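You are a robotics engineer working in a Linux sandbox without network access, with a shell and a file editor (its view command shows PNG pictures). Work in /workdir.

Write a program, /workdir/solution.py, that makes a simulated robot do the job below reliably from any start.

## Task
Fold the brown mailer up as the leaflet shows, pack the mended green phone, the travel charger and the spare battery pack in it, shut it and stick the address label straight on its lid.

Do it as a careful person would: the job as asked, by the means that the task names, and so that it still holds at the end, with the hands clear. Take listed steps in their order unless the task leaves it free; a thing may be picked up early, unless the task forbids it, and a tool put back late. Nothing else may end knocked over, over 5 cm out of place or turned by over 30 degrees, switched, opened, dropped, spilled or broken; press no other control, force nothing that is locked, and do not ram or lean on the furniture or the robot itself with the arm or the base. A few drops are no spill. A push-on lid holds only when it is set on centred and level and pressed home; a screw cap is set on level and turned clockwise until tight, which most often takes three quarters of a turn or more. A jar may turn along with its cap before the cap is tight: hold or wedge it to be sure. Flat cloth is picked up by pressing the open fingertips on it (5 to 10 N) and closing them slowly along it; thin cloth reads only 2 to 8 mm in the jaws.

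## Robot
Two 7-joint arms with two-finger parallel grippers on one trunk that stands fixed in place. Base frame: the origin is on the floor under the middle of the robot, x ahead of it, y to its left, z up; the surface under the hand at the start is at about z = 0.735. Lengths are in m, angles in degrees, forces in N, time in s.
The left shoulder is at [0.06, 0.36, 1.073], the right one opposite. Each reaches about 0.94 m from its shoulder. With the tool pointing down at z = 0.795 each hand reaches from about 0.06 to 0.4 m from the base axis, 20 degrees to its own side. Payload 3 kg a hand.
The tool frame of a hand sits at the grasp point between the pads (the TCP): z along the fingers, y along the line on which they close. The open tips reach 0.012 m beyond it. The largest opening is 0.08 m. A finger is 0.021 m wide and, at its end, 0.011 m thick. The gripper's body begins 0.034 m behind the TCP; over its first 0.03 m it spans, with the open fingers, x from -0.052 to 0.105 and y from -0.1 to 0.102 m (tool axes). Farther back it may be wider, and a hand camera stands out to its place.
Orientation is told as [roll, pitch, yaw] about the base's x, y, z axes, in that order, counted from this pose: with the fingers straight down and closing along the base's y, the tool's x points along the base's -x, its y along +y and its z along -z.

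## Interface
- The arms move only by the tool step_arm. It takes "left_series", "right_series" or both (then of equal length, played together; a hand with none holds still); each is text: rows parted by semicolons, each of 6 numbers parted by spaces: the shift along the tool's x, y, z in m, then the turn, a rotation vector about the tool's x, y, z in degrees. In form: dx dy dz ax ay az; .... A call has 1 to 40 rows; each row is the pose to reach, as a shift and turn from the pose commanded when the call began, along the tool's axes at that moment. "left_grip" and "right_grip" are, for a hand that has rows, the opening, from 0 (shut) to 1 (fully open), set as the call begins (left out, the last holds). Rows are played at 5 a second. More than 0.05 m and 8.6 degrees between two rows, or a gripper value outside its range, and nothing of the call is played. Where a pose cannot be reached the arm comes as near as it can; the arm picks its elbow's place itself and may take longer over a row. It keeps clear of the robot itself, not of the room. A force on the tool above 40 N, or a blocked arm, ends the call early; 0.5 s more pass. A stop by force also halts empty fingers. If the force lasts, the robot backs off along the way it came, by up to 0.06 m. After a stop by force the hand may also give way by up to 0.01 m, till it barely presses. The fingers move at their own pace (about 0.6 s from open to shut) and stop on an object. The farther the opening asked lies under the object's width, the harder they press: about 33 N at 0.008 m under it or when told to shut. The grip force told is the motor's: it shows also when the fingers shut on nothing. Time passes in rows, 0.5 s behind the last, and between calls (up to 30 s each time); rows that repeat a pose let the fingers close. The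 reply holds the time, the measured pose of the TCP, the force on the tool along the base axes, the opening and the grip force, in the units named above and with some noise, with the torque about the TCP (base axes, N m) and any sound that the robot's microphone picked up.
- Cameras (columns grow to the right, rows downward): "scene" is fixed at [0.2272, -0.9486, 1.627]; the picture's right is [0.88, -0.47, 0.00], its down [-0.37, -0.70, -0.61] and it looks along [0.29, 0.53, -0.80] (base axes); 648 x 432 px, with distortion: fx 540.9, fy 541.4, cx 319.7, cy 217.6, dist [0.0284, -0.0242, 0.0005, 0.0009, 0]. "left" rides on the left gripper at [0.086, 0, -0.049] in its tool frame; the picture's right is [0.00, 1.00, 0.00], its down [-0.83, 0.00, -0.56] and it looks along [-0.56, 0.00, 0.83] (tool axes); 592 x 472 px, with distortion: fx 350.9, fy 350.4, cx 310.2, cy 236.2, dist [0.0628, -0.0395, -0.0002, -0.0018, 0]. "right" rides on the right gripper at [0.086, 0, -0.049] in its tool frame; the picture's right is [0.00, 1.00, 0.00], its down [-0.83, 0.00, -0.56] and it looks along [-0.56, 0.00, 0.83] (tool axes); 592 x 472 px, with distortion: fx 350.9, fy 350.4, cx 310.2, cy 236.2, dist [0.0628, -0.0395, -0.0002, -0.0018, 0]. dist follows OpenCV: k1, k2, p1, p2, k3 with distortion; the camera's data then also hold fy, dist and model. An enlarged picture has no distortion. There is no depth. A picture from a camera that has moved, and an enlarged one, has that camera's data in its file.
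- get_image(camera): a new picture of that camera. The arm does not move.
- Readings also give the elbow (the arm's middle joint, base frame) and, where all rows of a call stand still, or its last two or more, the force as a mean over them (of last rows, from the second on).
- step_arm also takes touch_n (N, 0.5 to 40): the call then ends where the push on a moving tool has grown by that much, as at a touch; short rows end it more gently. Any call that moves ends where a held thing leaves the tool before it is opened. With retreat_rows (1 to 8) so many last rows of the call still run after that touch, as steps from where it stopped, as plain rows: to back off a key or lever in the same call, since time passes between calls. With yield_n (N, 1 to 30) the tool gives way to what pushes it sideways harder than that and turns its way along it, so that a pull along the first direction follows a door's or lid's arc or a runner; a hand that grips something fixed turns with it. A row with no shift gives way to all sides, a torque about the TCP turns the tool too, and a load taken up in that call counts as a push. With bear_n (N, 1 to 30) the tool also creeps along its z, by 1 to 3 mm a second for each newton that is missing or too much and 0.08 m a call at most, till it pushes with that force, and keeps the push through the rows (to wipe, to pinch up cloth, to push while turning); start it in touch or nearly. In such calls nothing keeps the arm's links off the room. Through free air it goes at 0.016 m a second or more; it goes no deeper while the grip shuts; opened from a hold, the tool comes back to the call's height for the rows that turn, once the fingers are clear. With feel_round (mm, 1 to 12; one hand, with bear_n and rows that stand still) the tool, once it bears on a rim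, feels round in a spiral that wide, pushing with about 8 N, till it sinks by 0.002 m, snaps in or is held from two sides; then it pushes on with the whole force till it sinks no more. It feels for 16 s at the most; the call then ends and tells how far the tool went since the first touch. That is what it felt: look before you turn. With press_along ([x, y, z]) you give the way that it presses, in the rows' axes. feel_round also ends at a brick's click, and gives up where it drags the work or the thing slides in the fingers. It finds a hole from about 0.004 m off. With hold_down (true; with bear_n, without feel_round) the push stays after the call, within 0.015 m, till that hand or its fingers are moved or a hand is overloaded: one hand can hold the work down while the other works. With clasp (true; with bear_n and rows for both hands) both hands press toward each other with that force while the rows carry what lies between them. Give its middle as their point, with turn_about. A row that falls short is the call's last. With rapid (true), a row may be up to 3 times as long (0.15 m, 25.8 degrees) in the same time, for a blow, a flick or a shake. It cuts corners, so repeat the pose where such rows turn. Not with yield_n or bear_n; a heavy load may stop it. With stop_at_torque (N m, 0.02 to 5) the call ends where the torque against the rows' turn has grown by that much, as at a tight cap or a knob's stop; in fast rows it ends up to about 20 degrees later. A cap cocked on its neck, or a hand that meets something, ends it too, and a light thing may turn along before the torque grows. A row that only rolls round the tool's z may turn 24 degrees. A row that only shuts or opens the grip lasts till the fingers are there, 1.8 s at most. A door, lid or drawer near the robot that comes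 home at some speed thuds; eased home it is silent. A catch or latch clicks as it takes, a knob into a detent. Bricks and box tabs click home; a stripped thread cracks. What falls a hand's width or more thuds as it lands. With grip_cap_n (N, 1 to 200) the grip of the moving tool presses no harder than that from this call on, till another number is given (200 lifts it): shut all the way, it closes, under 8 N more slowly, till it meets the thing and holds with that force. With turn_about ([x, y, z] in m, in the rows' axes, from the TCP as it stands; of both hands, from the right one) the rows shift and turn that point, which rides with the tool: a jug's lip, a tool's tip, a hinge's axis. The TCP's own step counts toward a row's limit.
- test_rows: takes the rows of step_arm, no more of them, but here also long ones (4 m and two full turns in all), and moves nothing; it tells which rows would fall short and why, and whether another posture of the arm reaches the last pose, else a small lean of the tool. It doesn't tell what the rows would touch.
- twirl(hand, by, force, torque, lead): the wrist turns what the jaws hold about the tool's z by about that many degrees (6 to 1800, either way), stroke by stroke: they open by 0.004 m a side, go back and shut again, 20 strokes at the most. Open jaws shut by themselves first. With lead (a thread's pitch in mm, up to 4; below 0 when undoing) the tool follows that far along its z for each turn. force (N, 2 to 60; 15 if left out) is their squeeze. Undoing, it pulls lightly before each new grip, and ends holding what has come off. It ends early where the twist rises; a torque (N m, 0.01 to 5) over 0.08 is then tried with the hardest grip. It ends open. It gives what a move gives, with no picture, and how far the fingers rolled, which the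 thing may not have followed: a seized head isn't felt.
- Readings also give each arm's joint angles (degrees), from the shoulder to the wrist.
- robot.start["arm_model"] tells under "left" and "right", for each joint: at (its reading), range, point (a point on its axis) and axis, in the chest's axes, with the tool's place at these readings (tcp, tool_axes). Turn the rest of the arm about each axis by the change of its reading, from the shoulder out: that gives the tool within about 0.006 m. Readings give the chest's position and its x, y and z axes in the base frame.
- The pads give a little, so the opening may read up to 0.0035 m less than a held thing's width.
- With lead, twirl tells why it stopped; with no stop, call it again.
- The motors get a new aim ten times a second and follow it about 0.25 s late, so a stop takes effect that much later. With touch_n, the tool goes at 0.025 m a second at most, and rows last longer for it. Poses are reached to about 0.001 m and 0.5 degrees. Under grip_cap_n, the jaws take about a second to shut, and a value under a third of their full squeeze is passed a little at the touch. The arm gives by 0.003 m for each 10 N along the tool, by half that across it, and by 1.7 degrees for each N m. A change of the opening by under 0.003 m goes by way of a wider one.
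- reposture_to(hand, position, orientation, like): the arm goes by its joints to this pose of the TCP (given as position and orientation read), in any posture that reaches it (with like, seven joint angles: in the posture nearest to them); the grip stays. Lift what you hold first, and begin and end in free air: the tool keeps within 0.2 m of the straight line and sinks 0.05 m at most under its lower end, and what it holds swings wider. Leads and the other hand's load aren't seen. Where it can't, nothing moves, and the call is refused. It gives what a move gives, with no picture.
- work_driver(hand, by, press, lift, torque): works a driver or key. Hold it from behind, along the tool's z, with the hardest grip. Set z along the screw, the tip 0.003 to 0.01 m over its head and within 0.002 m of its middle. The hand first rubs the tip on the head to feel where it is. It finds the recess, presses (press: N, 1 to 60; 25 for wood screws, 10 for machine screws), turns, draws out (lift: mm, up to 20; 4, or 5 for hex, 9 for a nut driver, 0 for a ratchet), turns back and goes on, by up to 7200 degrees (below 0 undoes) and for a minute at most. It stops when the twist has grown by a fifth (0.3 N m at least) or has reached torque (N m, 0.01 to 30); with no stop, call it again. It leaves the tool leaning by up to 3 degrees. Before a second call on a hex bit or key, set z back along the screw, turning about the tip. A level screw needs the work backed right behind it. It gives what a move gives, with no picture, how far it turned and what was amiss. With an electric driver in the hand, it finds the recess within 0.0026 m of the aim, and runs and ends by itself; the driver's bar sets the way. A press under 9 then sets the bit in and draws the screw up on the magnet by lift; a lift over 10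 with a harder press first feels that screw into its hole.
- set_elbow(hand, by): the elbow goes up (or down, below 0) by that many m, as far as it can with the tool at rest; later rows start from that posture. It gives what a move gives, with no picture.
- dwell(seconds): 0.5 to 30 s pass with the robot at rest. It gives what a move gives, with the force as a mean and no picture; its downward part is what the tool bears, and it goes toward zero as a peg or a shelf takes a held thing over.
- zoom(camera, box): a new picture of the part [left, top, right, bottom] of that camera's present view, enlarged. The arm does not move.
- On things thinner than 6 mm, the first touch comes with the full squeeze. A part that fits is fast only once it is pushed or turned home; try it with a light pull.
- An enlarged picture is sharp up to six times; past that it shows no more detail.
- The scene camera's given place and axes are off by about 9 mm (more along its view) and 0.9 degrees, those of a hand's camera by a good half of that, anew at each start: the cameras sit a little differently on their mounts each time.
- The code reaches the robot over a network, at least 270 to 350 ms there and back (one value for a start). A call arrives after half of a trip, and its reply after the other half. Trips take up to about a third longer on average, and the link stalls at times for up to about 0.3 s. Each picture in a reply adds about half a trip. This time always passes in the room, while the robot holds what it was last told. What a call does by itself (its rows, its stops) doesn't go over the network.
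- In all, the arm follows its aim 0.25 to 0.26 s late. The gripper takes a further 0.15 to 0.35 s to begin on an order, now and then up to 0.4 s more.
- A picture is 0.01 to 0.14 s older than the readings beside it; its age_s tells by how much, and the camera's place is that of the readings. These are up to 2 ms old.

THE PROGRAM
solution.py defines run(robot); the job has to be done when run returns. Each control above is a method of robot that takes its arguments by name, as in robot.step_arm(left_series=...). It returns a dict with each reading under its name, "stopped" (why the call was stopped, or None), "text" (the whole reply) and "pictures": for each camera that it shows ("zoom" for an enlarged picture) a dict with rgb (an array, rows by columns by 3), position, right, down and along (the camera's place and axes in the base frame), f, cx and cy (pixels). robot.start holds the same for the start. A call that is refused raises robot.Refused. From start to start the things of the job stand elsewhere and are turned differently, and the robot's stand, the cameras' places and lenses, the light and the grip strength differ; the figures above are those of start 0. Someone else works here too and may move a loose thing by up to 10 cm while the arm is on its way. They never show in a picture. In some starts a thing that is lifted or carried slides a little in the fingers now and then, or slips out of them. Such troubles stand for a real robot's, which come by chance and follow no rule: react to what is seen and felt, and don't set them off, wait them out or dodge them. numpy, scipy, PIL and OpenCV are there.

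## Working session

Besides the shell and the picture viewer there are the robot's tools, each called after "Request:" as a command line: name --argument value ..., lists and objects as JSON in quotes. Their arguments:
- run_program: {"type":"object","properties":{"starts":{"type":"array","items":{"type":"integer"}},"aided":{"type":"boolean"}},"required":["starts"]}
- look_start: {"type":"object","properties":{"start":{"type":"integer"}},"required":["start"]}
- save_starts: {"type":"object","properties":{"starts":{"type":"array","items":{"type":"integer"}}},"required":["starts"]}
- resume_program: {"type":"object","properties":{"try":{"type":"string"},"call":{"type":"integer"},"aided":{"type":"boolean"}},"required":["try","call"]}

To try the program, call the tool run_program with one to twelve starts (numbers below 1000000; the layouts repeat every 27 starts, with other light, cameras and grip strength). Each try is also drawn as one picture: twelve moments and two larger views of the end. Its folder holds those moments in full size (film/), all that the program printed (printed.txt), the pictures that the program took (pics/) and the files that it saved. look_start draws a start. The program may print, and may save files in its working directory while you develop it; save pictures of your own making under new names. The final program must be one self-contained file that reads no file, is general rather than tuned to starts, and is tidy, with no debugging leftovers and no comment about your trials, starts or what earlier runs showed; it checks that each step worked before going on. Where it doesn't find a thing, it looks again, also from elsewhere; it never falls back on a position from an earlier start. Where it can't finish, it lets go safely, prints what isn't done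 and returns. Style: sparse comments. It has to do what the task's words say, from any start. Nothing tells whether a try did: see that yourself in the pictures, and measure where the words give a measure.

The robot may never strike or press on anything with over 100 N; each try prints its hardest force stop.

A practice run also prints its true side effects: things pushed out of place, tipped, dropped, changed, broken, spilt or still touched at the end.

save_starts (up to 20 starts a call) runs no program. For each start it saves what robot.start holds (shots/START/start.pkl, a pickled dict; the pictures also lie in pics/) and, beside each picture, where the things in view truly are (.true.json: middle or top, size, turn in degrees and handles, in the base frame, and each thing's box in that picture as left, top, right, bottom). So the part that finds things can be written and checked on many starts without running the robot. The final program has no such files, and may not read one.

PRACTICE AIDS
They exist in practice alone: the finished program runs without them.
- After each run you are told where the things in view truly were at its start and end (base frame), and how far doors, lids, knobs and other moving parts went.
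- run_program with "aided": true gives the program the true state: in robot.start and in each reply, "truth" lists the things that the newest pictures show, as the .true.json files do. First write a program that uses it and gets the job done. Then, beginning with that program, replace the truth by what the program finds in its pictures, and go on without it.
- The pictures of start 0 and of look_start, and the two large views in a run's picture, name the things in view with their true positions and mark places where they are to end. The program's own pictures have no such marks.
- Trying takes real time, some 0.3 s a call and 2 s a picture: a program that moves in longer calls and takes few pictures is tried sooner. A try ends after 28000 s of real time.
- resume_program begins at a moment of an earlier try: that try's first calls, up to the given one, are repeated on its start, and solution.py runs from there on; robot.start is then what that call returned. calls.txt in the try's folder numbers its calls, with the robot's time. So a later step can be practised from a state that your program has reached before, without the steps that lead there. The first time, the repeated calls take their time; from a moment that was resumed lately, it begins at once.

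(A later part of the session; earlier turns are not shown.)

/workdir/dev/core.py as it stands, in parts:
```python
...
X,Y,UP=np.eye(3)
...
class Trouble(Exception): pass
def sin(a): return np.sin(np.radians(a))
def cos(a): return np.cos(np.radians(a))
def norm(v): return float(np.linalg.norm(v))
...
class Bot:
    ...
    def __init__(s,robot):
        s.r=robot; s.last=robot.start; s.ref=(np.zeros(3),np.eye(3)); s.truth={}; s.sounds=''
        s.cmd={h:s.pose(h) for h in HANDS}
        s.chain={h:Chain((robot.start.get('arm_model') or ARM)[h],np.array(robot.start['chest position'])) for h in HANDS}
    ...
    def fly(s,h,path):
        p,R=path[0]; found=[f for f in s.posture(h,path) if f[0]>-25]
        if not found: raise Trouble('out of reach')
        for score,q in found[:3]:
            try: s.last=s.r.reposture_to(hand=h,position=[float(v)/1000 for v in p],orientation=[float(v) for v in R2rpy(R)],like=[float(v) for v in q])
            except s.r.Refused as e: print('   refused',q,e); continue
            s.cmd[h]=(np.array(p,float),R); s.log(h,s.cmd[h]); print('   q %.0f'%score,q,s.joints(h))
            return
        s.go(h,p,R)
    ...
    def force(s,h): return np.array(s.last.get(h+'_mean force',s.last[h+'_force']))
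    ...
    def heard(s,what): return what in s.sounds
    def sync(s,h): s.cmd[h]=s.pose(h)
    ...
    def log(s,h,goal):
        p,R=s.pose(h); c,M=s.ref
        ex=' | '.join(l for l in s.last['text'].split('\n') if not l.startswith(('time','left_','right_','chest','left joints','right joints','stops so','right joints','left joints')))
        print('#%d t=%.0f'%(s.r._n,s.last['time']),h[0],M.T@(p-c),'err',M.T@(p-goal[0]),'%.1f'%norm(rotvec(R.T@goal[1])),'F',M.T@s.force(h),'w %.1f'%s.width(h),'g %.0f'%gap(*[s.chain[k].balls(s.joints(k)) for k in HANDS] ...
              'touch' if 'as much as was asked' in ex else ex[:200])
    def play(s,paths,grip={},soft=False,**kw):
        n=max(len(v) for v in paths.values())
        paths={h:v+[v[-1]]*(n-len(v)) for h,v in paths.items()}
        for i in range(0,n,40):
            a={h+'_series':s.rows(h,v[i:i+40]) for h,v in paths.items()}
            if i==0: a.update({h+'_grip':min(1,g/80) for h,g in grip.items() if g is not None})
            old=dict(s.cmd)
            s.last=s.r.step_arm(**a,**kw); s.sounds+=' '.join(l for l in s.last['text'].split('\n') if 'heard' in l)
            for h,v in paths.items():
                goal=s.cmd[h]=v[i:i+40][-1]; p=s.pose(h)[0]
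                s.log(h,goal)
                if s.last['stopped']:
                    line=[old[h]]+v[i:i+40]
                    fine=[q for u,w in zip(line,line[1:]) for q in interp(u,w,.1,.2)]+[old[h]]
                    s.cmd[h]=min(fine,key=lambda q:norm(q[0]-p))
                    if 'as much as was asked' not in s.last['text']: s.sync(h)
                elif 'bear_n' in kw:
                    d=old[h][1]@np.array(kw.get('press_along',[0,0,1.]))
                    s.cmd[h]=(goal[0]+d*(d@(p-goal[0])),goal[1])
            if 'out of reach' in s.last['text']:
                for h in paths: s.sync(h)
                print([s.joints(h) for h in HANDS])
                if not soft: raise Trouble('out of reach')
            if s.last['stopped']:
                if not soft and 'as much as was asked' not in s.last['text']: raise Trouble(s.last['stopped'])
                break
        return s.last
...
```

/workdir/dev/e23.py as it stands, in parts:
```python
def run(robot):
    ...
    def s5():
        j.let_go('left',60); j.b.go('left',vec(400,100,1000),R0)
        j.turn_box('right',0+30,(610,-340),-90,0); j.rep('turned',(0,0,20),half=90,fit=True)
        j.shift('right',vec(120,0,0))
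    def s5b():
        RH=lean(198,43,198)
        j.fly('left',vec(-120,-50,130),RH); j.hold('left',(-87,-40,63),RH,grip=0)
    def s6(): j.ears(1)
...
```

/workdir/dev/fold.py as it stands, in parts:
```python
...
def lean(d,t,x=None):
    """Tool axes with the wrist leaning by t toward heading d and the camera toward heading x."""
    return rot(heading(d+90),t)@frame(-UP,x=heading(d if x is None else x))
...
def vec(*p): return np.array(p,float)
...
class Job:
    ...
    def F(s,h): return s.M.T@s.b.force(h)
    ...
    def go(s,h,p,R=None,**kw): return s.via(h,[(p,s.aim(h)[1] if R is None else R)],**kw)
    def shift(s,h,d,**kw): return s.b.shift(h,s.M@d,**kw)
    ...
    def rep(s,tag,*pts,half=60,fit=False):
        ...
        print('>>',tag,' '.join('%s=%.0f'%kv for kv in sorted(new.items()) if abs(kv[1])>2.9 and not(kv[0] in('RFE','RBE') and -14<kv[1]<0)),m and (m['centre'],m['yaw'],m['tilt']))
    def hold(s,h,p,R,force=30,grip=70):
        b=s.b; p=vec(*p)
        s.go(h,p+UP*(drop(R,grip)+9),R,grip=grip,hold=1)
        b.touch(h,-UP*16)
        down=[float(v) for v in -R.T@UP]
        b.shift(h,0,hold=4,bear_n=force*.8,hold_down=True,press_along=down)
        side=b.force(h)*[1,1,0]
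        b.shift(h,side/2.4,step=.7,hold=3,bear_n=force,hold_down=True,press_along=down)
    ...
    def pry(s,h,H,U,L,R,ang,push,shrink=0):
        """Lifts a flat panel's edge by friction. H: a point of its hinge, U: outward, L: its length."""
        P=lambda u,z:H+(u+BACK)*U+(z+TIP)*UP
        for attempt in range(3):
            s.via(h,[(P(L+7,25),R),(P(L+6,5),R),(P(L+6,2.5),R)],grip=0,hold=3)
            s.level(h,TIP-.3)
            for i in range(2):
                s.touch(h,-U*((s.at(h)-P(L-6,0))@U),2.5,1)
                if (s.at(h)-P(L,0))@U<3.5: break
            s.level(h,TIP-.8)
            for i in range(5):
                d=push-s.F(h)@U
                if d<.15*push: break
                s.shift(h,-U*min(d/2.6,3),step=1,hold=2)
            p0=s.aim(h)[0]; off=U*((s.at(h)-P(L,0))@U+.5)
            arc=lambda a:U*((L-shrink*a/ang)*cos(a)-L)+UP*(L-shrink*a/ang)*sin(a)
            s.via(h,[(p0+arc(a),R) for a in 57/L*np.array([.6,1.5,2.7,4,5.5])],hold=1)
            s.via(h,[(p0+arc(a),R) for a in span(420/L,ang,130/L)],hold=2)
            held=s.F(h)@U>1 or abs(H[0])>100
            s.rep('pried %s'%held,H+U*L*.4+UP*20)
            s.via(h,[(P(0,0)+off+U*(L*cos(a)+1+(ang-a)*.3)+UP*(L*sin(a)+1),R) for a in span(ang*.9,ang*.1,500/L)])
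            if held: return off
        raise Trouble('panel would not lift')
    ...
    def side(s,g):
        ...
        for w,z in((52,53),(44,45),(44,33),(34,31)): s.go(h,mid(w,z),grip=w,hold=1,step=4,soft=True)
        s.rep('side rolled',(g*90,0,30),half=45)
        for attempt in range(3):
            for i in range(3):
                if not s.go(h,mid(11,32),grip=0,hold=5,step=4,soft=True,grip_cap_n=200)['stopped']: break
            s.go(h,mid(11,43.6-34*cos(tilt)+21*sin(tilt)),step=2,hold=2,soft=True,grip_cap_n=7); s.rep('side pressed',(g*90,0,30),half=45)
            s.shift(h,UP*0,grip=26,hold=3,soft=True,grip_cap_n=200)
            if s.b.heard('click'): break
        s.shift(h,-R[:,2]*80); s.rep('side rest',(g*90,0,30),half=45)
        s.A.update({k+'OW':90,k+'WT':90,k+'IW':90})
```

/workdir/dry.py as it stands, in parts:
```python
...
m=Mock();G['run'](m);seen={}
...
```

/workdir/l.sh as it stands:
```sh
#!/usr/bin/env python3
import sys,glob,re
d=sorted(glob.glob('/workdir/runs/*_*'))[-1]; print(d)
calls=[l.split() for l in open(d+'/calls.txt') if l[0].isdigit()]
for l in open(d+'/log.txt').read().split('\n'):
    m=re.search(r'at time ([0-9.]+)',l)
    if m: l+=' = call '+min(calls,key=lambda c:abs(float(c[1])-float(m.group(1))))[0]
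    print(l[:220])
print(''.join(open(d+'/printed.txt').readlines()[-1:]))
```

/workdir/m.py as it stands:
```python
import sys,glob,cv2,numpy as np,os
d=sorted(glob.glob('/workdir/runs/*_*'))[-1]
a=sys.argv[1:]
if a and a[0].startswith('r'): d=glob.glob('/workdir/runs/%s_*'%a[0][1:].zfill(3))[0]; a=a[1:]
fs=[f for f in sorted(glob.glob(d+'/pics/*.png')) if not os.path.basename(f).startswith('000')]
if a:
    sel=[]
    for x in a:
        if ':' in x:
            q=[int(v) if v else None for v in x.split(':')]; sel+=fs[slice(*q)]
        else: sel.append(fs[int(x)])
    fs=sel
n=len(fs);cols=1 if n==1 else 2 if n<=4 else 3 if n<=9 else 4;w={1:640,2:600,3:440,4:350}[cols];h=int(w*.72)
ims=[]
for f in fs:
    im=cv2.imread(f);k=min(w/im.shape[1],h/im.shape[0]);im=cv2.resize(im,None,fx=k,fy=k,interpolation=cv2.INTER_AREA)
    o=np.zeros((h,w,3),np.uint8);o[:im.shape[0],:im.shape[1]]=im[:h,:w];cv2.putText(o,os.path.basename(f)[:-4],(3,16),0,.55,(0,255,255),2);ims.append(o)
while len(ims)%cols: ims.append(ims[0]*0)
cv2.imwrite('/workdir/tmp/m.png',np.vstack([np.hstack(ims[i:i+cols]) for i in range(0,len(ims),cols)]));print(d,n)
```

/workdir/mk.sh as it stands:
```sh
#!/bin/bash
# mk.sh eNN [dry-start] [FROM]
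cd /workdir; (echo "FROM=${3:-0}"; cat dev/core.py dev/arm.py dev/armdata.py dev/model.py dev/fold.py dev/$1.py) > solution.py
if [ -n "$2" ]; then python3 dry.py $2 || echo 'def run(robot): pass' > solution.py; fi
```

Request:
resume_program --try "069_start7" --call 175 --aided true

```text
start 7: the program ran to its end; ended at 374 s after 28 calls; force stops 0; side effects: pk label feed is still touched; pk box right inner is still touched; pk box left roll is still touched; pk box left inner is still touched; picture: runs/075_start7/film.png
truly, at the start (base frame, m): brown mailer middle [0.547, -0.282, 0.738], turned 132.0 degrees; mended green phone middle [0.558, -0.632, 0.743], turned 1.0 degrees; brown mailer inside top [0.544, -0.285, 0.74], turned 132.0 degrees; travel charger middle [0.399, -0.657, 0.745], turned 134.0 degrees; spare battery pack middle [0.644, -0.739, 0.743], turned 92.0 degrees; address label middle [0.466, 0.021, 0.81], turned -95.0 degrees; brown mailer right front ear middle [0.533, -0.145, 0.738], turned to -0.0 degrees (shut 90.0, open 0.0); label feeder middle [0.509, 0.017, 0.772], turned -95.0 degrees; brown mailer front wall middle [0.608, -0.228, 0.738], turned to 0.0 degrees (shut 90.0, open 0.0); brown mailer left lid wing middle [0.495, -0.468, 0.738], turned to 0.0 degrees (shut 90.0, open 0.0); brown mailer right outer wall middle [0.465, -0.189, 0.738], turned to -0.0 degrees (shut 90.0, open 0.0); brown mailer tuck flap middle [0.368, -0.441, 0.738], turned to -0.0 degrees (shut 90.0, open 0.0); brown mailer right wall top middle [0.442, -0.164, 0.738], turned to -0.0 degrees (shut 90.0, open 0.0); brown mailer lid middle [0.425, -0.39, 0.738], turned to -0.0 degrees (shut 90.0, open 0.0); brown mailer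 right inner wall middle [0.421, -0.139, 0.738], turned to -0.0 degrees (shut 90.0, open 0.0); brown mailer left back ear middle [0.561, -0.42, 0.738], turned to 0.0 degrees (shut 90.0, open 0.0)
truly, at the end (base frame, m): brown mailer middle [0.529, -0.312, 0.739], turned 90.0 degrees; mended green phone middle [0.558, -0.632, 0.743], turned 1.0 degrees; travel charger middle [0.399, -0.657, 0.745], turned 134.0 degrees; spare battery pack middle [0.644, -0.739, 0.743], turned 92.0 degrees; address label middle [0.466, 0.021, 0.81], turned -95.0 degrees; brown mailer left inner wall middle [0.53, -0.391, 0.775], turned to 105.5 degrees (shut 90.0, open 0.0); brown mailer left outer wall middle [0.53, -0.405, 0.769], turned to 89.5 degrees (shut 90.0, open 0.0); brown mailer right wall top middle [0.529, -0.154, 0.738], turned to -1.2 degrees (shut 90.0, open 0.0); brown mailer left front ear middle [0.561, -0.402, 0.769], turned to 89.4 degrees (shut 90.0, open 0.0); brown mailer left wall top middle [0.53, -0.403, 0.801], turned to 57.2 degrees (shut 90.0, open 0.0); brown mailer right inner wall middle [0.529, -0.121, 0.738], turned to 1.3 degrees (shut 90.0, open 0.0); brown mailer left back ear middle [0.497, -0.402, 0.77], turned to 89.4 degrees (shut 90.0, open 0.0); brown mailer right outer wall middle [0.529, -0.188, 0.739], turned to -0.0 degrees (shut 90.0, open 0.0); brown mailer right front ear middle [0.586, -0.199, 0.767], turned to -10.1 degrees (shut 90.0, open 0.0); brown mailer right back ear middle [0.469, -0.2, 0.767], turned to -13.2 degrees (shut 90.0, open 0.0); brown mailer front wall middle [0.583, -0.312, 0.769], turned to 86.1 degrees (shut 90.0, open 0.0)
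truly, parts that move: brown mailer right front ear turns from 90 (shut) to 0 (open) degrees: -0 at the start, -10.1 to -0 on the way, -10.1 at the end; brown mailer front wall turns from 90 (shut) to 0 (open) degrees: 0 at the start, 0 to 86.2 on the way, 86.1 at the end; brown mailer left lid wing turns from 90 (shut) to 0 (open) degrees: 0 at the start, 0 to 0.4 on the way, 0.4 at the end; brown mailer right outer wall turns from 90 (shut) to 0 (open) degrees: -0 at the start, -0.1 to -0 on the way, -0 at the end; brown mailer tuck flap turns from 90 (shut) to 0 (open) degrees: -0 at the start, -0 to -0 on the way, -0 at the end; brown mailer right wall top turns from 90 (shut) to 0 (open) degrees: -0 at the start, -1.2 to -0 on the way, -1.2 at the end; brown mailer lid turns from 90 (shut) to 0 (open) degrees: -0 at the start, -0 to -0 on the way, -0 at the end; brown mailer right inner wall turns from 90 (shut) to 0 (open) degrees: -0 at the start, -0 to 1.4 on the way, 1.3 at the end
```

```bash
cd /workdir; ./l.sh | cut -c1-190; python3 m.py -4:
```

```text
/workdir/runs/075_start7
>> resumed FW=86 LBE=90 LIW=137 LOW=90 LWT=12 ([0.53, -0.312, 0.738], 90.0, 0)
#4 t=344 r [-90.2 -11.6  43.1] err [-0.4  0.2 -1.1] 0.2 F [-0.9 -3.2  4.6] w 8.4 g 86 
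>> shut FW=86 LBE=90 LIW=122 LOW=90 LWT=57 ([0.53, -0.312, 0.739], 90.0, 0)
     [('LIW', 122.3, [0.53, -0.399, 0.803]), ('LOW', 90.5, [0.53, -0.405, 0.739]), ('LWT', 57.0, [0.53, -0.405, 0.8])]
#6 t=348 r [-89.  -10.2  44. ] err [ 0.3  1.5 -0.2] 0.3 F [-0.3 -0.7  2. ] w 11.7 g 85 
>> eased FW=86 LBE=90 LIW=123 LOW=90 LWT=51 ([0.529, -0.312, 0.739], 90.0, 0)
     [('LIW', 123.2, [0.53, -0.399, 0.804]), ('LOW', 90.4, [0.53, -0.405, 0.739]), ('LWT', 50.7, [0.53, -0.405, 0.8])]
#8 t=350 r [-89.5 -10.2  43.5] err [-0.2  1.6  1.8] 0.2 F [-2.1  0.8  7. ] w 10.8 g 85 
>> down FW=86 LBE=90 LIW=122 LOW=90 LWT=54 ([0.529, -0.312, 0.738], 90.0, 0)
     [('LIW', 121.7, [0.53, -0.399, 0.803]), ('LOW', 90.4, [0.53, -0.405, 0.738]), ('LWT', 53.9, [0.53, -0.405, 0.799])]
#10 t=352 r [-89.5 -10.5  42.7] err [-0.2  1.3  3.5] 0.4 F [-2.1  1.7 10.5] w 10.2 g 85 stopped in row 3 (right hand): the held thing left the tool; the commanded pose is now the measured on
>> down FW=86 LBE=90 LIW=121 LOW=90 LWT=56 ([0.529, -0.312, 0.739], 90.0, 0)
     [('LIW', 120.9, [0.53, -0.399, 0.803]), ('LOW', 90.4, [0.53, -0.405, 0.739]), ('LWT', 55.7, [0.53, -0.405, 0.8])]
#12 t=354 r [-89.4 -10.5  41.7] err [ 0.1 -0.   1.5] 0.2 F [-1.5  1.5  9.5] w 10.1 g 85 
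>> down FW=86 LBE=90 LIW=120 LOW=90 LWT=56 ([0.529, -0.312, 0.738], 90.0, 0)
     [('LIW', 120.5, [0.53, -0.399, 0.803]), ('LOW', 90.4, [0.53, -0.405, 0.738]), ('LWT', 56.4, [0.53, -0.405, 0.799])]
#14 t=356 r [-89.7 -10.7  40.7] err [-0.2 -0.2  3. ] 0.5 F [-2.9  0.9 13.7] w 10.1 g 85 
>> down FW=86 LBE=90 LIW=120 LOW=90 LWT=58 ([0.529, -0.312, 0.738], 90.0, 0)
     [('LIW', 119.5, [0.53, -0.399, 0.803]), ('LOW', 90.4, [0.53, -0.405, 0.738]), ('LWT', 57.9, [0.53, -0.405, 0.799])]
#16 t=358 r [-89.3 -11.2  39.8] err [ 0.2 -0.7  4.6] 0.7 F [-3.3  2.  16.5] w 10.3 g 84 
>> down FW=86 LBE=90 LIW=115 LOW=90 LWT=63 ([0.529, -0.312, 0.738], 90.0, 0)
     [('LIW', 114.6, [0.53, -0.399, 0.803]), ('LOW', 90.4, [0.53, -0.405, 0.738]), ('LWT', 63.0, [0.53, -0.405, 0.799])]
#18 t=360 r [-89.6 -11.7  38.3] err [-0.1 -1.2  5.6] 1.1 F [-3.7  4.7 20.6] w 10.3 g 85 
>> down FW=86 LBE=90 LIW=109 LOW=90 LWT=69 ([0.529, -0.312, 0.738], 90.0, 0)
     [('LIW', 109.2, [0.53, -0.398, 0.802]), ('LOW', 90.4, [0.53, -0.405, 0.738]), ('LWT', 68.9, [0.53, -0.405, 0.799])]
#20 t=362 r [-89.3 -12.   37.7] err [ 0.2 -1.5  7.5] 1.5 F [-5.9  4.3 25.7] w 10.3 g 85 
>> down FW=86 LBE=90 LIW=109 LOW=90 LWT=69 ([0.529, -0.312, 0.738], 90.0, 0)
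     [('LIW', 109.1, [0.53, -0.398, 0.802]), ('LOW', 90.4, [0.53, -0.405, 0.738]), ('LWT', 68.9, [0.53, -0.405, 0.799])]
#22 t=364 r [-89.3 -12.2  37.3] err [ 0.2 -1.7  9.6] 1.8 F [-4.8  5.7 29.9] w 10.3 g 85 
>> down FW=86 LBE=90 LIW=109 LOW=90 LWT=69 ([0.53, -0.312, 0.738], 90.0, 0)
     [('LIW', 109.1, [0.53, -0.398, 0.802]), ('LOW', 90.4, [0.53, -0.405, 0.738]), ('LWT', 68.9, [0.53, -0.405, 0.799])]
#24 t=367 r [-89.5 -12.7  36.6] err [-0.  -2.2 11.4] 2.3 F [-4.8  7.8 35.6] w 10.3 g 84 
>> down FW=86 LBE=90 LIW=109 LOW=90 LWT=69 ([0.53, -0.312, 0.738], 90.0, 0)
     [('LIW', 109.1, [0.53, -0.398, 0.802]), ('LOW', 90.4, [0.53, -0.405, 0.738]), ('LWT', 69.0, [0.53, -0.405, 0.799])]
#26 t=369 r [-89.4 -12.4  39.2] err [ 0.1 -1.9  2. ] 0.5 F [-3.8 -4.6  6.4] w 10.3 g 85 
>> up FW=86 LBE=90 LIW=109 LOW=90 LWT=69 ([0.53, -0.312, 0.738], 90.0, 0)
     [('LIW', 109.3, [0.53, -0.398, 0.802]), ('LOW', 90.4, [0.53, -0.405, 0.738]), ('LWT', 68.7, [0.53, -0.405, 0.799])]
#28 t=373 r [-89.9 -12.1  41.8] err [-0.4 -1.6  4.6] 1.0 F [-0.2 -0.6  1.9] w 29.8 g 85 
>> open FW=86 LBE=89 LIW=106 LOW=90 LWT=57 ([0.529, -0.312, 0.739], 90.0, 0)
     [('LIW', 105.5, [0.53, -0.4, 0.803]), ('LOW', 89.5, [0.53, -0.405, 0.739]), ('LWT', 57.2, [0.53, -0.406, 0.8])]


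/workdir/runs/075_start7 4
```

```bash
cd /workdir; python3 - <<'E'
s=open('dev/fold.py').read()
i=s.index("        for attempt in range(3):\n            for i in range(3):\n                if not s.go(h,mid(11,32)")
j=s.index("        s.shift(h,-R[:,2]*80)")
s=s[:i]+'''        seat=51.6-34*cos(tilt)+21*sin(tilt)
        for attempt in range(4):
            for i in range(3):
                if not s.go(h,mid(11,seat+6),grip=0,hold=5,step=4,soft=True,grip_cap_n=200)['stopped']: break
            for i in range(3):
                s.go(h,mid(11,seat-15),step=2,hold=2,soft=True,grip_cap_n=(11,14,8,11)[attempt],touch_n=max(3,33-s.F(h)[2])); s.rep('side pressed',(g*90,0,30),half=45)
                if s.b.heard('click') or s.F(h)[2]>28: break
            if not s.b.heard('click'): s.shift(h,UP*0,hold=4,soft=True,grip_cap_n=200); s.rep('side squeezed',(g*90,0,30),half=45)
            s.shift(h,UP*0,grip=18,hold=3,soft=True,grip_cap_n=200)
            if s.b.heard('click'): break
'''+s[j:]
open('dev/fold.py','w').write(s)
s=open('dev/e23.py').read()
s=s.replace("(610,-340),-90,0","(610,-305),-90,0")
open('dev/e23.py','w').write(s)
E
./mk.sh e23 "" 4
```

```text
(no output)
```

Request:
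resume_program --try "068_start7" --call 129 --aided true

```text
start 7: the program ran to its end; ended at 587 s after 177 calls; force stops 1, the hardest at 43 N; side effects: none; picture: runs/076_start7/film.png
truly, at the start (base frame, m): brown mailer middle [0.547, -0.282, 0.738], turned 132.0 degrees; mended green phone middle [0.558, -0.632, 0.743], turned 1.0 degrees; brown mailer inside top [0.544, -0.285, 0.74], turned 132.0 degrees; travel charger middle [0.399, -0.657, 0.745], turned 134.0 degrees; spare battery pack middle [0.644, -0.739, 0.743], turned 92.0 degrees; address label middle [0.466, 0.021, 0.81], turned -95.0 degrees; brown mailer right front ear middle [0.533, -0.145, 0.738], turned to -0.0 degrees (shut 90.0, open 0.0); label feeder middle [0.509, 0.017, 0.772], turned -95.0 degrees; brown mailer front wall middle [0.608, -0.228, 0.738], turned to 0.0 degrees (shut 90.0, open 0.0); brown mailer left lid wing middle [0.495, -0.468, 0.738], turned to 0.0 degrees (shut 90.0, open 0.0); brown mailer right outer wall middle [0.465, -0.189, 0.738], turned to -0.0 degrees (shut 90.0, open 0.0); brown mailer tuck flap middle [0.368, -0.441, 0.738], turned to -0.0 degrees (shut 90.0, open 0.0); brown mailer right wall top middle [0.442, -0.164, 0.738], turned to -0.0 degrees (shut 90.0, open 0.0); brown mailer lid middle [0.425, -0.39, 0.738], turned to -0.0 degrees (shut 90.0, open 0.0); brown mailer right inner wall middle [0.421, -0.139, 0.738], turned to -0.0 degrees (shut 90.0, open 0.0); brown mailer left back ear middle [0.561, -0.42, 0.738], turned to 0.0 degrees (shut 90.0, open 0.0)
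truly, at the end (base frame, m): brown mailer middle [0.601, -0.254, 0.739], turned -97.0 degrees; mended green phone middle [0.558, -0.632, 0.743], turned 1.0 degrees; brown mailer inside top [0.605, -0.255, 0.741], turned -97.0 degrees; travel charger middle [0.399, -0.657, 0.745], turned 134.0 degrees; spare battery pack middle [0.644, -0.739, 0.743], turned 92.0 degrees; address label middle [0.466, 0.021, 0.81], turned -95.0 degrees; brown mailer front wall middle [0.546, -0.247, 0.769], turned to 83.2 degrees (shut 90.0, open 0.0); brown mailer left wall top middle [0.612, -0.164, 0.8], turned to 89.0 degrees (shut 90.0, open 0.0); brown mailer left inner wall middle [0.611, -0.168, 0.77], turned to 90.3 degrees (shut 90.0, open 0.0); brown mailer right front ear middle [0.522, -0.354, 0.768], turned to -31.7 degrees (shut 90.0, open 0.0); brown mailer right back ear middle [0.63, -0.366, 0.77], turned to 35.5 degrees (shut 90.0, open 0.0); brown mailer right lid wing middle [0.653, -0.365, 0.85], turned to -1.6 degrees (shut 90.0, open 0.0); brown mailer left back ear middle [0.644, -0.168, 0.77], turned to 89.4 degrees (shut 90.0, open 0.0); brown mailer right outer wall middle [0.586, -0.377, 0.739], turned to -1.5 degrees (shut 90.0, open 0.0); brown mailer back wall middle [0.656, -0.26, 0.77], turned to 83.5 degrees (shut 90.0, open 0.0); brown mailer right wall top middle [0.582, -0.411, 0.739], turned to 0.6 degrees (shut 90.0, open 0.0)
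truly, parts that move: brown mailer right front ear turns from 90 (shut) to 0 (open) degrees: -0 at the start, -31.9 to -0 on the way, -31.7 at the end; brown mailer front wall turns from 90 (shut) to 0 (open) degrees: 0 at the start, 0 to 92.7 on the way, 83.2 at the end; brown mailer left lid wing turns from 90 (shut) to 0 (open) degrees: 0 at the start, 0 to 0.5 on the way, 0.4 at the end; brown mailer right outer wall turns from 90 (shut) to 0 (open) degrees: -0 at the start, -21.1 to 2 on the way, -1.5 at the end; brown mailer tuck flap turns from 90 (shut) to 0 (open) degrees: -0 at the start, -0 to 25.7 on the way, 25.6 at the end; brown mailer right wall top turns from 90 (shut) to 0 (open) degrees: -0 at the start, -1.2 to 3 on the way, 0.6 at the end; brown mailer lid turns from 90 (shut) to 0 (open) degrees: -0 at the start, -1.2 to 4.7 on the way, -1.1 at the end; brown mailer right inner wall turns from 90 (shut) to 0 (open) degrees: -0 at the start, -0.9 to 3.8 on the way, 0.2 at the end
```

```bash
cd /workdir; ./l.sh | tail -n +46 | cut -c1-150 | awk '/STEP 5/{p=1} /STEP 8/{p=0} !p||/^>>/'; python3 m.py -12:
```

```text
#46 t=345 r [-90.  -13.8  37.4] err [-0.2 -3.8 13.6] 2.0 F [2.  1.5 4. ] w 9.6 g 86 touch
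>> side pressed FW=86 LBE=90 LFE=90 LIW=100 LOW=90 LWT=80 ([0.529, -0.312, 0.738], 90.0, 0)
#48 t=347 r [-90.5 -13.9  38.3] err [-0.7 -3.9  0.9] 1.7 F [0.1 0.5 4.5] w 18.3 g 87 
#49 t=349 r [-90.9 -38.4 114.1] err [-1.1 -1.   1.5] 1.4 F [ 0.4 -0.4  0.5] w 18.3 g 102 
>> side rest LBE=89 LFE=89 LIW=100 LOW=90 LWT=80 ([0.529, -0.312, 0.739], 90.0, 0)
>> STEP 5 at time 348.7 = call 177
>>  LBE=89 LFE=89 LIW=100 LOW=90 LWT=80 ([0.529, -0.312, 0.739], 90.0, 0)
>> turned FW=86 LFE=89 LIW=100 LOW=90 LWT=80 TF=26 ([0.61, -0.306, 0.738], -90.0, 0)
>> STEP 6 at time 390.3 = call 193
>>  BW=83 FW=86 TF=26 ([0.61, -0.306, 0.738], -90.0, 0)
>> STEP 7 at time 405.9 = call 201
>>  BW=83 FW=85 LBE=90 LFE=90 LIW=92 LOW=90 LWT=89 ([0.61, -0.304, 0.753], -90.0, 9)
>> back ear start FW=85 LBE=89 LFE=89 LIW=90 LOW=90 LWT=91 RIW=4 ROW=-21 ([0.611, -0.305, 0.75], -90.0, 7)
>> back ear bent FW=84 LBE=89 LFE=89 LIW=89 LOW=90 LWT=90 RBE=9 ROW=-8 ([0.598, -0.299, 0.75], -99.0, 7)
>> back ear rest BW=84 FW=85 LBE=89 LFE=89 LIW=90 LOW=90 LWT=90 RFE=-32 ([0.602, -0.274, 0.74], -98.0, 1)
>> front ear 88 FW=85 LFE=89 LIW=90 LOW=90 LWT=90 RBE=36 RFE=-32 ([0.602, -0.274, 0.74], -98.0, 1)
>> front ear between FW=85 LBE=89 LFE=89 LIW=90 LOW=90 LWT=90 RFE=-32 ([0.602, -0.274, 0.74], -98.0, 1)
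>> front ear 100 FW=85 LFE=89 LIW=90 LOW=90 LWT=90 RBE=36 RFE=-32 ([0.602, -0.274, 0.739], -98.0, 1)
>> front ear bent FW=85 LBE=89 LFE=89 LIW=90 LOW=90 LWT=90 RBE=36 RFE=-32 ([0.601, -0.274, 0.739], -98.0, 1)
>> front ear rest FW=85 LBE=89 LFE=89 LIW=90 LOW=90 LWT=90 RBE=36 ([0.601, -0.274, 0.739], -98.0, 0)
>> STEP 8 at time 450.5 = call 222
>>  FW=85 LBE=89 LFE=89 LIW=90 LOW=90 LWT=90 RBE=36 ([0.601, -0.274, 0.739], -98.0, 0)
#98 t=454 r [237.3 -27.6  79.6] err [ 1.3 -3.6 -0.4] 1.1 F [-0.5 -0.2  0.3] w 0.0 g 171 
>> ears done BW=84 FW=85 LBE=89 LFE=89 LIW=90 LOW=90 LWT=90 ([0.601, -0.274, 0.739], -98.0, 0)
#100 t=456 r [236.4 -27.6  12.2] err [-0.  -3.6 -2.3] 1.2 F [ 0.1 -0.2 -0. ] w 0.0 g 135 
#101 t=458 r [236.4 -27.6  12.2] err [-0.  -3.6 -1.9] 1.2 F [-0.1  0.3  0.6] w 0.0 g 135 
#102 t=460 r [236.4 -27.6  12.2] err [-0.  -3.6 -1.5] 1.2 F [0.3 0.2 0.1] w 0.0 g 135 
#103 t=461 r [236.4 -27.6  12.2] err [-0.  -3.6 -1.1] 1.2 F [0.1 0.2 0.4] w 0.0 g 135 
#104 t=464 r [229.8 -26.5  12.3] err [ 5.3 -2.5 -1. ] 1.1 F [ 0.2 -0.1  1.2] w 0.0 g 130 touch
#105 t=465 r [229.9 -26.5  12.3] err [ 0.2 -2.5 -0.1] 1.2 F [-0.2  0.1  0. ] w 0.0 g 130 
#106 t=467 r [230.1 -26.2  11.3] err [ 0.4 -2.2 -0.2] 1.2 F [ 0.1 -0.3  0. ] w 0.0 g 130 
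#107 t=469 r [227.  -25.7  10.9] err [ 0.3 -1.7 -0.6] 1.2 F [1.2 0.6 0.9] w 0.0 g 128 
#108 t=471 r [222.9 -26.3  10.6] err [-0.8 -2.3 -0.9] 1.2 F [ 0.6  0.1 -0. ] w 0.0 g 124 
#109 t=473 r [219.5 -26.   10.8] err [-1.2 -2.  -0.7] 1.2 F [ 1.1 -0.   0.2] w 0.0 g 122 
#110 t=475 r [216.9 -26.5  10.6] err [-0.8 -2.5 -0.9] 1.2 F [ 1.2 -0.1 -0.1] w 0.0 g 119 
#111 t=477 r [214.6 -25.7  10.6] err [-0.2 -1.7 -0.9] 1.1 F [ 1.4 -1.8  2.7] w 0.0 g 118 
#112 t=479 r [214.3 -25.1  15.9] err [-0.2 -1.1 -1.1] 1.2 F [ 0.9 -0.5  0.9] w 0.0 g 120 
#113 t=485 r [193.4 -26.5  56.2] err [-1.1 -2.5 -1. ] 1.2 F [-0.2 -0.1  0. ] w 0.0 g 126 
>> pried True BW=84 FW=85 LBE=89 LFE=89 LIW=90 LOW=90 LWT=90 RFE=-32 ([0.607, -0.258, 0.739], -99.0, 0)
#115 t=487 r [228.2 -25.9  16.6] err [-0.7 -1.9 -1.5] 1.2 F [-0.3 -0.2  0.4] w 0.0 g 131 
#116 t=489 r [236.7 -26.4  38.8] err [-2.1 -2.4  0.7] 1.1 F [-0.1 -0.2 -0.3] w 0.0 g 149 
>> side pried BW=84 FW=85 LBE=89 LFE=89 LIW=90 LOW=90 LWT=90 ([0.607, -0.258, 0.739], -99.0, 0)
#118 t=494 r [177.9 -11.1  75.4] err [-1.2 -1.1 -2.1] 1.1 F [ 0.4 -0.2 -0.2] w 0.0 g 145 
>> side 24 BW=84 FW=86 LBE=89 LFE=89 LIW=90 LOW=90 LWT=90 RBE=36 ([0.607, -0.258, 0.739], -99.0, 0)
#120 t=501 r [ 67.6  -9.5 108.1] err [-0.9  0.5 -1.4] 1.2 F [0.1 0.1 0.2] w 0.0 g 16 
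>> side up BW=84 FW=86 LBE=89 LFE=89 LIW=90 LOW=90 LWT=90 RBE=36 RFE=-32 ([0.607, -0.258, 0.739], -99.0, 0)
>>  BW=84 FW=86 LBE=89 LFE=89 LIW=90 LOW=90 LWT=90 RBE=36 RFE=-32 ([0.607, -0.258, 0.739], -99.0, 0)
#123 t=504 r [ 60.4  -8.  104. ] err [-0.8  2.  -1.2] 1.1 F [ 0.5 -0.6  0.4] w 0.0 g 10 
>> side 45 BW=84 FW=86 LBE=89 LFE=89 LIW=90 LOW=90 LWT=90 RBE=36 RFE=-32 ([0.607, -0.258, 0.739], -99.0, 0)
>>  BW=84 FW=86 LBE=89 LFE=89 LIW=90 LOW=90 LWT=90 RBE=36 RFE=-32 ([0.607, -0.258, 0.739], -99.0, 0)
#126 t=507 r [ 70.   -8.5 104.1] err [-1.2  1.5 -1.1] 1.2 F [-0.   0.1 -0.1] w 19.7 g 17 
#127 t=508 r [ 80.1  -8.7 104.1] err [-1.1  1.3 -1.1] 1.1 F [-0.6 -0.6  0.7] w 40.0 g 25 
#128 t=510 r [ 91.1  -8.9 103.1] err [-0.   1.1 -2.1] 1.1 F [ 0.3  0.1 -0.6] w 59.9 g 33 
#129 t=513 r [73.7 -8.8 73.6] err [-1.5  1.2 -1.4] 1.2 F [ 0.4 -0.   0.1] w 59.9 g 15 
>> side 95 FW=86 LBE=89 LFE=89 LIW=90 LOW=90 LWT=90 RBE=36 RFE=-32 ([0.607, -0.258, 0.739], -99.0, 0)
>>  FW=86 LBE=89 LFE=89 LIW=90 LOW=90 LWT=90 RBE=36 RFE=-32 ([0.607, -0.258, 0.739], -99.0, 0)
#132 t=516 r [61.  -9.8 62.9] err [-0.8  0.2 -2.1] 1.1 F [-0.3  0.1  0.4] w 51.9 g 1 
#133 t=518 r [ 65.1 -10.   53.8] err [-0.7  0.  -3.2] 1.1 F [-0.2  0.6  0.3] w 43.8 g 3 
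#134 t=519 r [65.7 -9.5 42.4] err [-0.2  0.5 -2.6] 1.2 F [1.  0.7 0.1] w 43.8 g 6 
#135 t=521 r [72.1 -9.7 39.9] err [ 1.2  0.3 -3.1] 1.2 F [ 0.1 -0.3 -0.1] w 33.9 g 12 
>> side rolled FW=86 LBE=89 LFE=89 LIW=90 LOW=90 LWT=90 RBE=36 RFE=-32 ([0.607, -0.258, 0.739], -99.0, 0)
#137 t=524 r [81.5 -9.1 35.1] err [-0.9  0.9 -2. ] 1.1 F [ 0.  -0.1  0. ] w 0.1 g 21 
#138 t=528 r [80.8 -9.4 15.4] err [-1.5  0.6 -0.7] 1.0 F [1.  0.5 3.5] w 0.1 g 29 
>> side pressed FW=83 LBE=89 LFE=89 LIW=90 LOW=90 LWT=89 RBE=36 RFE=-32 ([0.607, -0.258, 0.74], -99.0, 2)
#140 t=530 r [80.8 -9.4 15.4] err [-1.5  0.6 -0.7] 1.0 F [0.4 0.2 3.8] w 0.1 g 29 
>> side pressed FW=83 LBE=89 LFE=89 LIW=90 LOW=90 LWT=89 RBE=36 RFE=-32 ([0.607, -0.258, 0.74], -99.0, 2)
#142 t=532 r [80.8 -9.4 15.4] err [-1.5  0.6 -0.7] 1.0 F [0.7 0.4 3.6] w 0.1 g 29 
>> side pressed FW=83 LBE=89 LFE=89 LIW=90 LOW=90 LWT=89 RBE=36 RFE=-32 ([0.607, -0.258, 0.74], -99.0, 2)
#144 t=534 r [80.8 -9.4 15.4] err [-1.5  0.6 -0.7] 1.0 F [0.8 0.3 3.6] w 0.1 g 29 
>> side squeezed FW=83 LBE=89 LFE=89 LIW=90 LOW=90 LWT=89 RBE=36 RFE=-32 ([0.607, -0.258, 0.74], -99.0, 2)
#146 t=537 r [81.7 -9.6 15.1] err [-0.6  0.4 -1. ] 1.2 F [0.5 1.  2.9] w 17.9 g 30 
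#147 t=540 r [82.  -9.5 35.1] err [-0.3  0.5 -2. ] 1.2 F [ 0.  -0.1 -0. ] w 0.0 g 22 
#148 t=543 r [83.4 -8.8 14.7] err [ 1.1  1.2 -1.4] 1.3 F [-0.9  0.5  1.7] w 0.0 g 31 
>> side pressed FW=83 LBE=89 LFE=89 LIW=90 LOW=90 LWT=89 RBE=36 RFE=-32 ([0.605, -0.257, 0.739], -98.0, 1)
#150 t=545 r [83.5 -8.8 14.7] err [ 1.2  1.2 -1.4] 1.3 F [-1.2  1.   1.7] w 0.0 g 31 
>> side pressed FW=83 LBE=89 LFE=89 LIW=90 LOW=90 LWT=89 RBE=36 RFE=-32 ([0.605, -0.257, 0.739], -98.0, 1)
#152 t=547 r [83.6 -8.9 14.7] err [ 1.2  1.1 -1.4] 1.3 F [-0.9  0.8  1.7] w 0.0 g 31 
>> side pressed FW=83 LBE=89 LFE=89 LIW=90 LOW=90 LWT=89 RBE=36 RFE=-32 ([0.605, -0.257, 0.739], -98.0, 1)
#154 t=550 r [83.6 -8.9 14.7] err [ 1.2  1.1 -1.4] 1.3 F [-0.8  0.8  1.6] w 0.0 g 31 
>> side squeezed FW=83 LBE=89 LFE=89 LIW=90 LOW=90 LWT=89 RBE=36 RFE=-32 ([0.605, -0.257, 0.739], -98.0, 1)
#156 t=552 r [83.8 -8.7 14.5] err [ 1.5  1.3 -1.6] 1.0 F [0.3 0.7 1.3] w 17.9 g 32 
#157 t=555 r [81.9 -9.6 34.7] err [-0.5  0.4 -2.4] 1.0 F [-0.1  0.  -0.1] w 0.0 g 22 
#158 t=559 r [ 81.5 -10.1  15.3] err [-0.8 -0.1 -0.8] 1.0 F [0.  0.7 0.8] w 0.0 g 28 
>> side pressed FW=83 LBE=89 LFE=89 LIW=90 LOW=90 LWT=89 RBE=36 RFE=-32 ([0.603, -0.256, 0.739], -97.0, 0)
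#160 t=561 r [ 81.6 -10.1  15.4] err [-0.7 -0.1 -0.7] 1.0 F [0.1 0.7 0.7] w 0.0 g 29 
>> side pressed FW=83 LBE=89 LFE=89 LIW=90 LOW=90 LWT=89 RBE=36 RFE=-32 ([0.603, -0.256, 0.739], -97.0, 0)
#162 t=563 r [ 81.6 -10.1  15.3] err [-0.7 -0.1 -0.8] 1.0 F [0.2 0.9 0.5] w 0.0 g 29 
>> side pressed FW=83 LBE=89 LFE=89 LIW=90 LOW=90 LWT=89 RBE=36 RFE=-32 ([0.603, -0.256, 0.739], -97.0, 0)
#164 t=566 r [ 81.6 -10.1  15.3] err [-0.7 -0.1 -0.8] 1.0 F [0.  0.8 0.7] w 0.0 g 29 
>> side squeezed FW=83 LBE=89 LFE=89 LIW=90 LOW=90 LWT=89 RBE=36 RFE=-32 ([0.603, -0.256, 0.739], -97.0, 0)
#166 t=568 r [ 81.5 -10.1  15.4] err [-0.8 -0.1 -0.7] 1.1 F [-0.1  0.6  0.2] w 17.7 g 29 
#167 t=571 r [ 82.  -10.2  34.8] err [-0.3 -0.2 -2.3] 1.1 F [0.2 0.  0. ] w 0.3 g 22 
#168 t=575 r [81.7 -9.3 14.2] err [-0.6  0.7 -1.9] 1.1 F [-0.1  0.7  0.6] w 0.3 g 30 
>> side pressed FW=83 LBE=89 LFE=89 LIW=90 LOW=90 LWT=89 RBE=36 RFE=-32 ([0.602, -0.256, 0.739], -97.0, 0)
#170 t=577 r [81.7 -9.3 14.2] err [-0.6  0.7 -1.9] 1.1 F [-0.5  1.   1. ] w 0.3 g 30 
>> side pressed FW=83 LBE=89 LFE=89 LIW=90 LOW=90 LWT=89 RBE=36 RFE=-32 ([0.602, -0.256, 0.739], -97.0, 0)
#172 t=580 r [81.7 -9.3 14.2] err [-0.6  0.7 -1.9] 1.1 F [-0.1  0.7  0.8] w 0.3 g 30 
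>> side pressed FW=83 LBE=89 LFE=89 LIW=90 LOW=90 LWT=89 RBE=36 RFE=-32 ([0.602, -0.256, 0.739], -97.0, 0)
#174 t=582 r [81.7 -9.3 14.2] err [-0.6  0.7 -1.9] 1.1 F [-0.2  0.6  0.7] w 0.3 g 31 
>> side squeezed FW=83 LBE=89 LFE=89 LIW=90 LOW=90 LWT=89 RBE=36 RFE=-32 ([0.602, -0.256, 0.739], -97.0, 0)
#176 t=584 r [82.8 -9.5 14.3] err [ 0.5  0.5 -1.8] 1.3 F [1.3 0.6 2.8] w 17.7 g 31 
#177 t=586 r [ 82.8 -16.1  89.8] err [ 0.5 -0.5 -6.2] 1.3 F [ 0.  -0.3  0.2] w 18.1 g 22 
>> side rest BW=84 FW=83 LBE=89 LFE=89 LIW=90 LOW=90 LWT=89 RBE=36 RFE=-32 ([0.601, -0.254, 0.739], -97.0, 0)


/workdir/runs/076_start7 12
```

```bash
cd /workdir; ./l.sh | cut -c1-200 | sed -n '40,46p;/STEP 6/,/STEP 7/p'; python3 - <<'E'
s=open('dev/core.py').read()
s=s.replace("s.sounds=''\n","s.sounds=''; s.stale=set()\n",1)
s=s.replace("""                    if 'as much as was asked' not in s.last['text']: s.sync(h)
""","""                    if 'as much as was asked' not in s.last['text']: s.sync(h); s.stale.add(h)
                elif h in s.stale and norm(s.force(h))<2 and norm(goal[0]-old[h][0])>30: s.sync(h); s.stale.discard(h)
""")
s=s.replace("s.cmd[h]=(np.array(p,float),R); s.log(h","s.cmd[h]=(np.array(p,float),R); s.stale.discard(h); s.log(h")
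open('dev/core.py','w').write(s)
s=open('dev/fold.py').read()
s=s.replace("    def hold(s,h,p,R,force=30","""        if m and not fit and not getattr(s,'free',0) and(norm(vec(*m['centre'])[:2]*1000-s.c[:2])>7 or m['tilt']>5): raise Trouble('box moved')
    def hold(s,h,p,R,force=30""")
s=s.replace("touch_n=max(3,33-s.F(h)[2])","touch_n=max(3,29-s.F(h)[2])").replace("or s.F(h)[2]>28: break","or s.F(h)[2]>24 or not s.b.last['stopped']: break")
s=s.replace("""            if s.b.heard('click'): break
""","""            if s.b.heard('click'): break
        else: raise Trouble('no click')
""")
open('dev/fold.py','w').write(s)
s=open('dev/e23.py').read()
s=s.replace("RH=lean(198,43,198)","RH=lean(198,34,198)").replace("(-87,-40,63)","(-91,-41,63)")
open('dev/e23.py','w').write(s)
E
K=6 ./mk.sh e23 7; ./mk.sh e23 "" 6
```

```text
#40 t=333 r [-70.  -11.4  65.1] err [-0.7 -1.4  0.1] 0.4 F [ 0.3 -0.1  1. ] w 51.8 g 65 
#41 t=335 r [-74.  -11.9  58.7] err [-0.7 -1.9  1.7] 0.3 F [ 0.2 -0.1  0.6] w 44.1 g 69 
#42 t=336 r [-74. -13.  46.] err [-0.7 -3.   1. ] 0.3 F [-0.9 -0.3  0.5] w 44.1 g 71 
#43 t=338 r [-78.5 -12.9  44.5] err [-0.2 -2.9  1.5] 0.4 F [-0.1 -0.1  3.1] w 34.4 g 76 
>> side rolled FW=86 LBE=90 LFE=90 LIW=134 LOW=90 LWT=9 ([0.53, -0.312, 0.738], 90.0, 0)
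#45 t=341 r [-89.9 -12.1  46. ] err [-0.1 -2.1  1.2] 0.1 F [ 0.8 -2.7 -0.3] w 8.3 g 87 
#46 t=345 r [-90.  -13.8  37.4] err [-0.2 -3.8 13.6] 2.0 F [2.  1.5 4. ] w 9.6 g 86 touch
>> STEP 6 at time 390.3 = call 193
>>  BW=83 FW=86 TF=26 ([0.61, -0.306, 0.738], -90.0, 0)
#67 t=392 l [-403.7 -208.4  291.1] err [2.6 0.5 1.1] 0.5 F [ 0.1 -0.6 -1.2] w 59.7 g 352 
#68 t=395 l [-119.7  -50.4  290.1] err [ 0.3 -0.4  0.1] 0.3 F [ 0.8 -0.6 -0.6] w 59.7 g 190 
   q 19 [  8.5  30.5  42.4 108.1   7.   10.3 -38.6] [  9.   30.2  41.9 108.1   6.6  10.6 -38. ]
#69 t=397 l [-122.4  -50.1  131.3] err [-2.4 -0.1  1.3] 0.2 F [ 0.1 -0.1 -0.4] w 59.7 g 199 
#70 t=399 l [-88.  -38.9  87.9] err [-1.   1.1  1. ] 0.1 F [-0.4 -0.9  0.3] w 0.0 g 170 
#71 t=402 l [-86.8 -40.4  78.8] err [ 0.2 -0.4  7.9] 0.2 F [-0.7  0.5  0.5] w 0.0 g 171 touch
#72 t=404 l [-84.7 -40.2  75.8] err [ 2.3 -0.2 -3. ] 1.0 F [-0.4 -3.9 16.6] w 0.0 g 171 
#73 t=406 l [-85.8 -40.2  65.6] err [  1.4   1.4 -10.2] 1.0 F [ 0.2 -1.1 23.6] w 0.0 g 176 
>> STEP 7 at time 405.9 = call 201Traceback (most recent call last):
  File "/workdir/dry.py", line 79, in <module>
    m=Mock();G['run'](m);seen={}
             ~~~~~~~~^^^
  File "<string>", line 500, in run
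  File "<string>", line 483, in s4
  File "<string>", line 465, in side
Trouble: no click
```

Request:
resume_program --try "076_start7" --call 194 --aided true

```text
start 7: the program crashed; ended at 455 s after 29 calls; force stops 0; side effects: pk box right front ear is still touched; pk box left inner is still touched; picture: runs/077_start7/film.png
truly, at the start (base frame, m): brown mailer middle [0.547, -0.282, 0.738], turned 132.0 degrees; mended green phone middle [0.558, -0.632, 0.743], turned 1.0 degrees; brown mailer inside top [0.544, -0.285, 0.74], turned 132.0 degrees; travel charger middle [0.399, -0.657, 0.745], turned 134.0 degrees; spare battery pack middle [0.644, -0.739, 0.743], turned 92.0 degrees; address label middle [0.466, 0.021, 0.81], turned -95.0 degrees; brown mailer right front ear middle [0.533, -0.145, 0.738], turned to -0.0 degrees (shut 90.0, open 0.0); label feeder middle [0.509, 0.017, 0.772], turned -95.0 degrees; brown mailer front wall middle [0.608, -0.228, 0.738], turned to 0.0 degrees (shut 90.0, open 0.0); brown mailer left lid wing middle [0.495, -0.468, 0.738], turned to 0.0 degrees (shut 90.0, open 0.0); brown mailer right outer wall middle [0.465, -0.189, 0.738], turned to -0.0 degrees (shut 90.0, open 0.0); brown mailer tuck flap middle [0.368, -0.441, 0.738], turned to -0.0 degrees (shut 90.0, open 0.0); brown mailer right wall top middle [0.442, -0.164, 0.738], turned to -0.0 degrees (shut 90.0, open 0.0); brown mailer lid middle [0.425, -0.39, 0.738], turned to -0.0 degrees (shut 90.0, open 0.0); brown mailer right inner wall middle [0.421, -0.139, 0.738], turned to -0.0 degrees (shut 90.0, open 0.0); brown mailer left back ear middle [0.561, -0.42, 0.738], turned to 0.0 degrees (shut 90.0, open 0.0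)
truly, at the end (base frame, m): brown mailer middle [0.613, -0.306, 0.739], turned -90.0 degrees; mended green phone middle [0.558, -0.632, 0.743], turned 1.0 degrees; travel charger middle [0.399, -0.657, 0.745], turned 134.0 degrees; spare battery pack middle [0.644, -0.739, 0.743], turned 92.0 degrees; address label middle [0.466, 0.021, 0.81], turned -95.0 degrees; brown mailer right front ear middle [0.565, -0.374, 0.768], turned to 168.1 degrees (shut 90.0, open 0.0); brown mailer left inner wall middle [0.612, -0.203, 0.797], turned to 79.0 degrees (shut 90.0, open 0.0); brown mailer left front ear middle [0.582, -0.214, 0.768], turned to 85.2 degrees (shut 90.0, open 0.0); brown mailer right back ear middle [0.645, -0.398, 0.769], turned to 84.2 degrees (shut 90.0, open 0.0); brown mailer left outer wall middle [0.612, -0.193, 0.762], turned to 50.3 degrees (shut 90.0, open 0.0); brown mailer right outer wall middle [0.614, -0.43, 0.739], turned to 0.1 degrees (shut 90.0, open 0.0); brown mailer front wall middle [0.56, -0.306, 0.769], turned to 87.5 degrees (shut 90.0, open 0.0); brown mailer left back ear middle [0.644, -0.218, 0.769], turned to 95.7 degrees (shut 90.0, open 0.0); brown mailer right wall top middle [0.614, -0.463, 0.739], turned to -0.7 degrees (shut 90.0, open 0.0); brown mailer back wall middle [0.667, -0.305, 0.769], turned to 85.1 degrees (shut 90.0, open 0.0); brown mailer right lid wing middle [0.674, -0.41, 0.849], turned to 0.7 degrees (shut 90.0, open 0.0)
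truly, parts that move: brown mailer right front ear turns from 90 (shut) to 0 (open) degrees: -0 at the start, -10.1 to 168.2 on the way, 168.1 at the end; brown mailer front wall turns from 90 (shut) to 0 (open) degrees: 0 at the start, 0 to 92.7 on the way, 87.5 at the end; brown mailer left lid wing turns from 90 (shut) to 0 (open) degrees: 0 at the start, 0 to 0.5 on the way, 0.4 at the end; brown mailer right outer wall turns from 90 (shut) to 0 (open) degrees: -0 at the start, -0.7 to 1.9 on the way, 0.1 at the end; brown mailer tuck flap turns from 90 (shut) to 0 (open) degrees: -0 at the start, -0 to 25.7 on the way, 25.6 at the end; brown mailer right wall top turns from 90 (shut) to 0 (open) degrees: -0 at the start, -1.2 to -0 on the way, -0.7 at the end; brown mailer lid turns from 90 (shut) to 0 (open) degrees: -0 at the start, -0 to 4.8 on the way, 0.4 at the end; brown mailer right inner wall turns from 90 (shut) to 0 (open) degrees: -0 at the start, -0 to 1.4 on the way, 0.9 at the end
Traceback (most recent call last):
  File "solution.py", line 500, in run
    j.step=i; print('>> STEP',i,'at time',j.b.last['time']); j.rep('',(0,0,20),half=90,fit=True); steps[i]()
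                                                                                                  ~~~~~~~~^^
  File "solution.py", line 491, in s6
    def s6(): j.ears(1)
              ~~~~~~^^^
  File "solution.py", line 420, in ears
    s.via(h,[high(e) for e in span(105,155,7)],hold=1); s.rep('front ear bent',(g*90,-30,30),half=45)
    ~~~~~^^^^^^^^^^^^^^^^^^^^^^^^^^^^^^^^^^^^^^^^^^^^^
  File "solution.py", line 282, in via
    def via(s,h,poses,**kw): return s.b.via(h,[s.T(p,R) for p,R in poses],**kw)
                                    ~~~~~~~^^^^^^^^^^^^^^^^^^^^^^^^^^^^^^^^^^^^
  File "solution.py", line 114, in via
    return s.play({h:path+[path[-1]]*hold},{h:grip},**kw)
           ~~~~~~^^^^^^^^^^^^^^^^^^^^^^^^^^^^^^^^^^^^^^^^
  File "solution.py", line 107, in play
    if not soft and 'as much as was asked' not in s.last['text']: raise Trouble(s.last['stopped'])
                                                                  ^^^^^^^^^^^^^^^^^^^^^^^^^^^^^^^^
<run_path>.Trouble: stopped in row 9 (left hand): the arm was blocked (hand on something outside); the commanded pose is now the measured one
```

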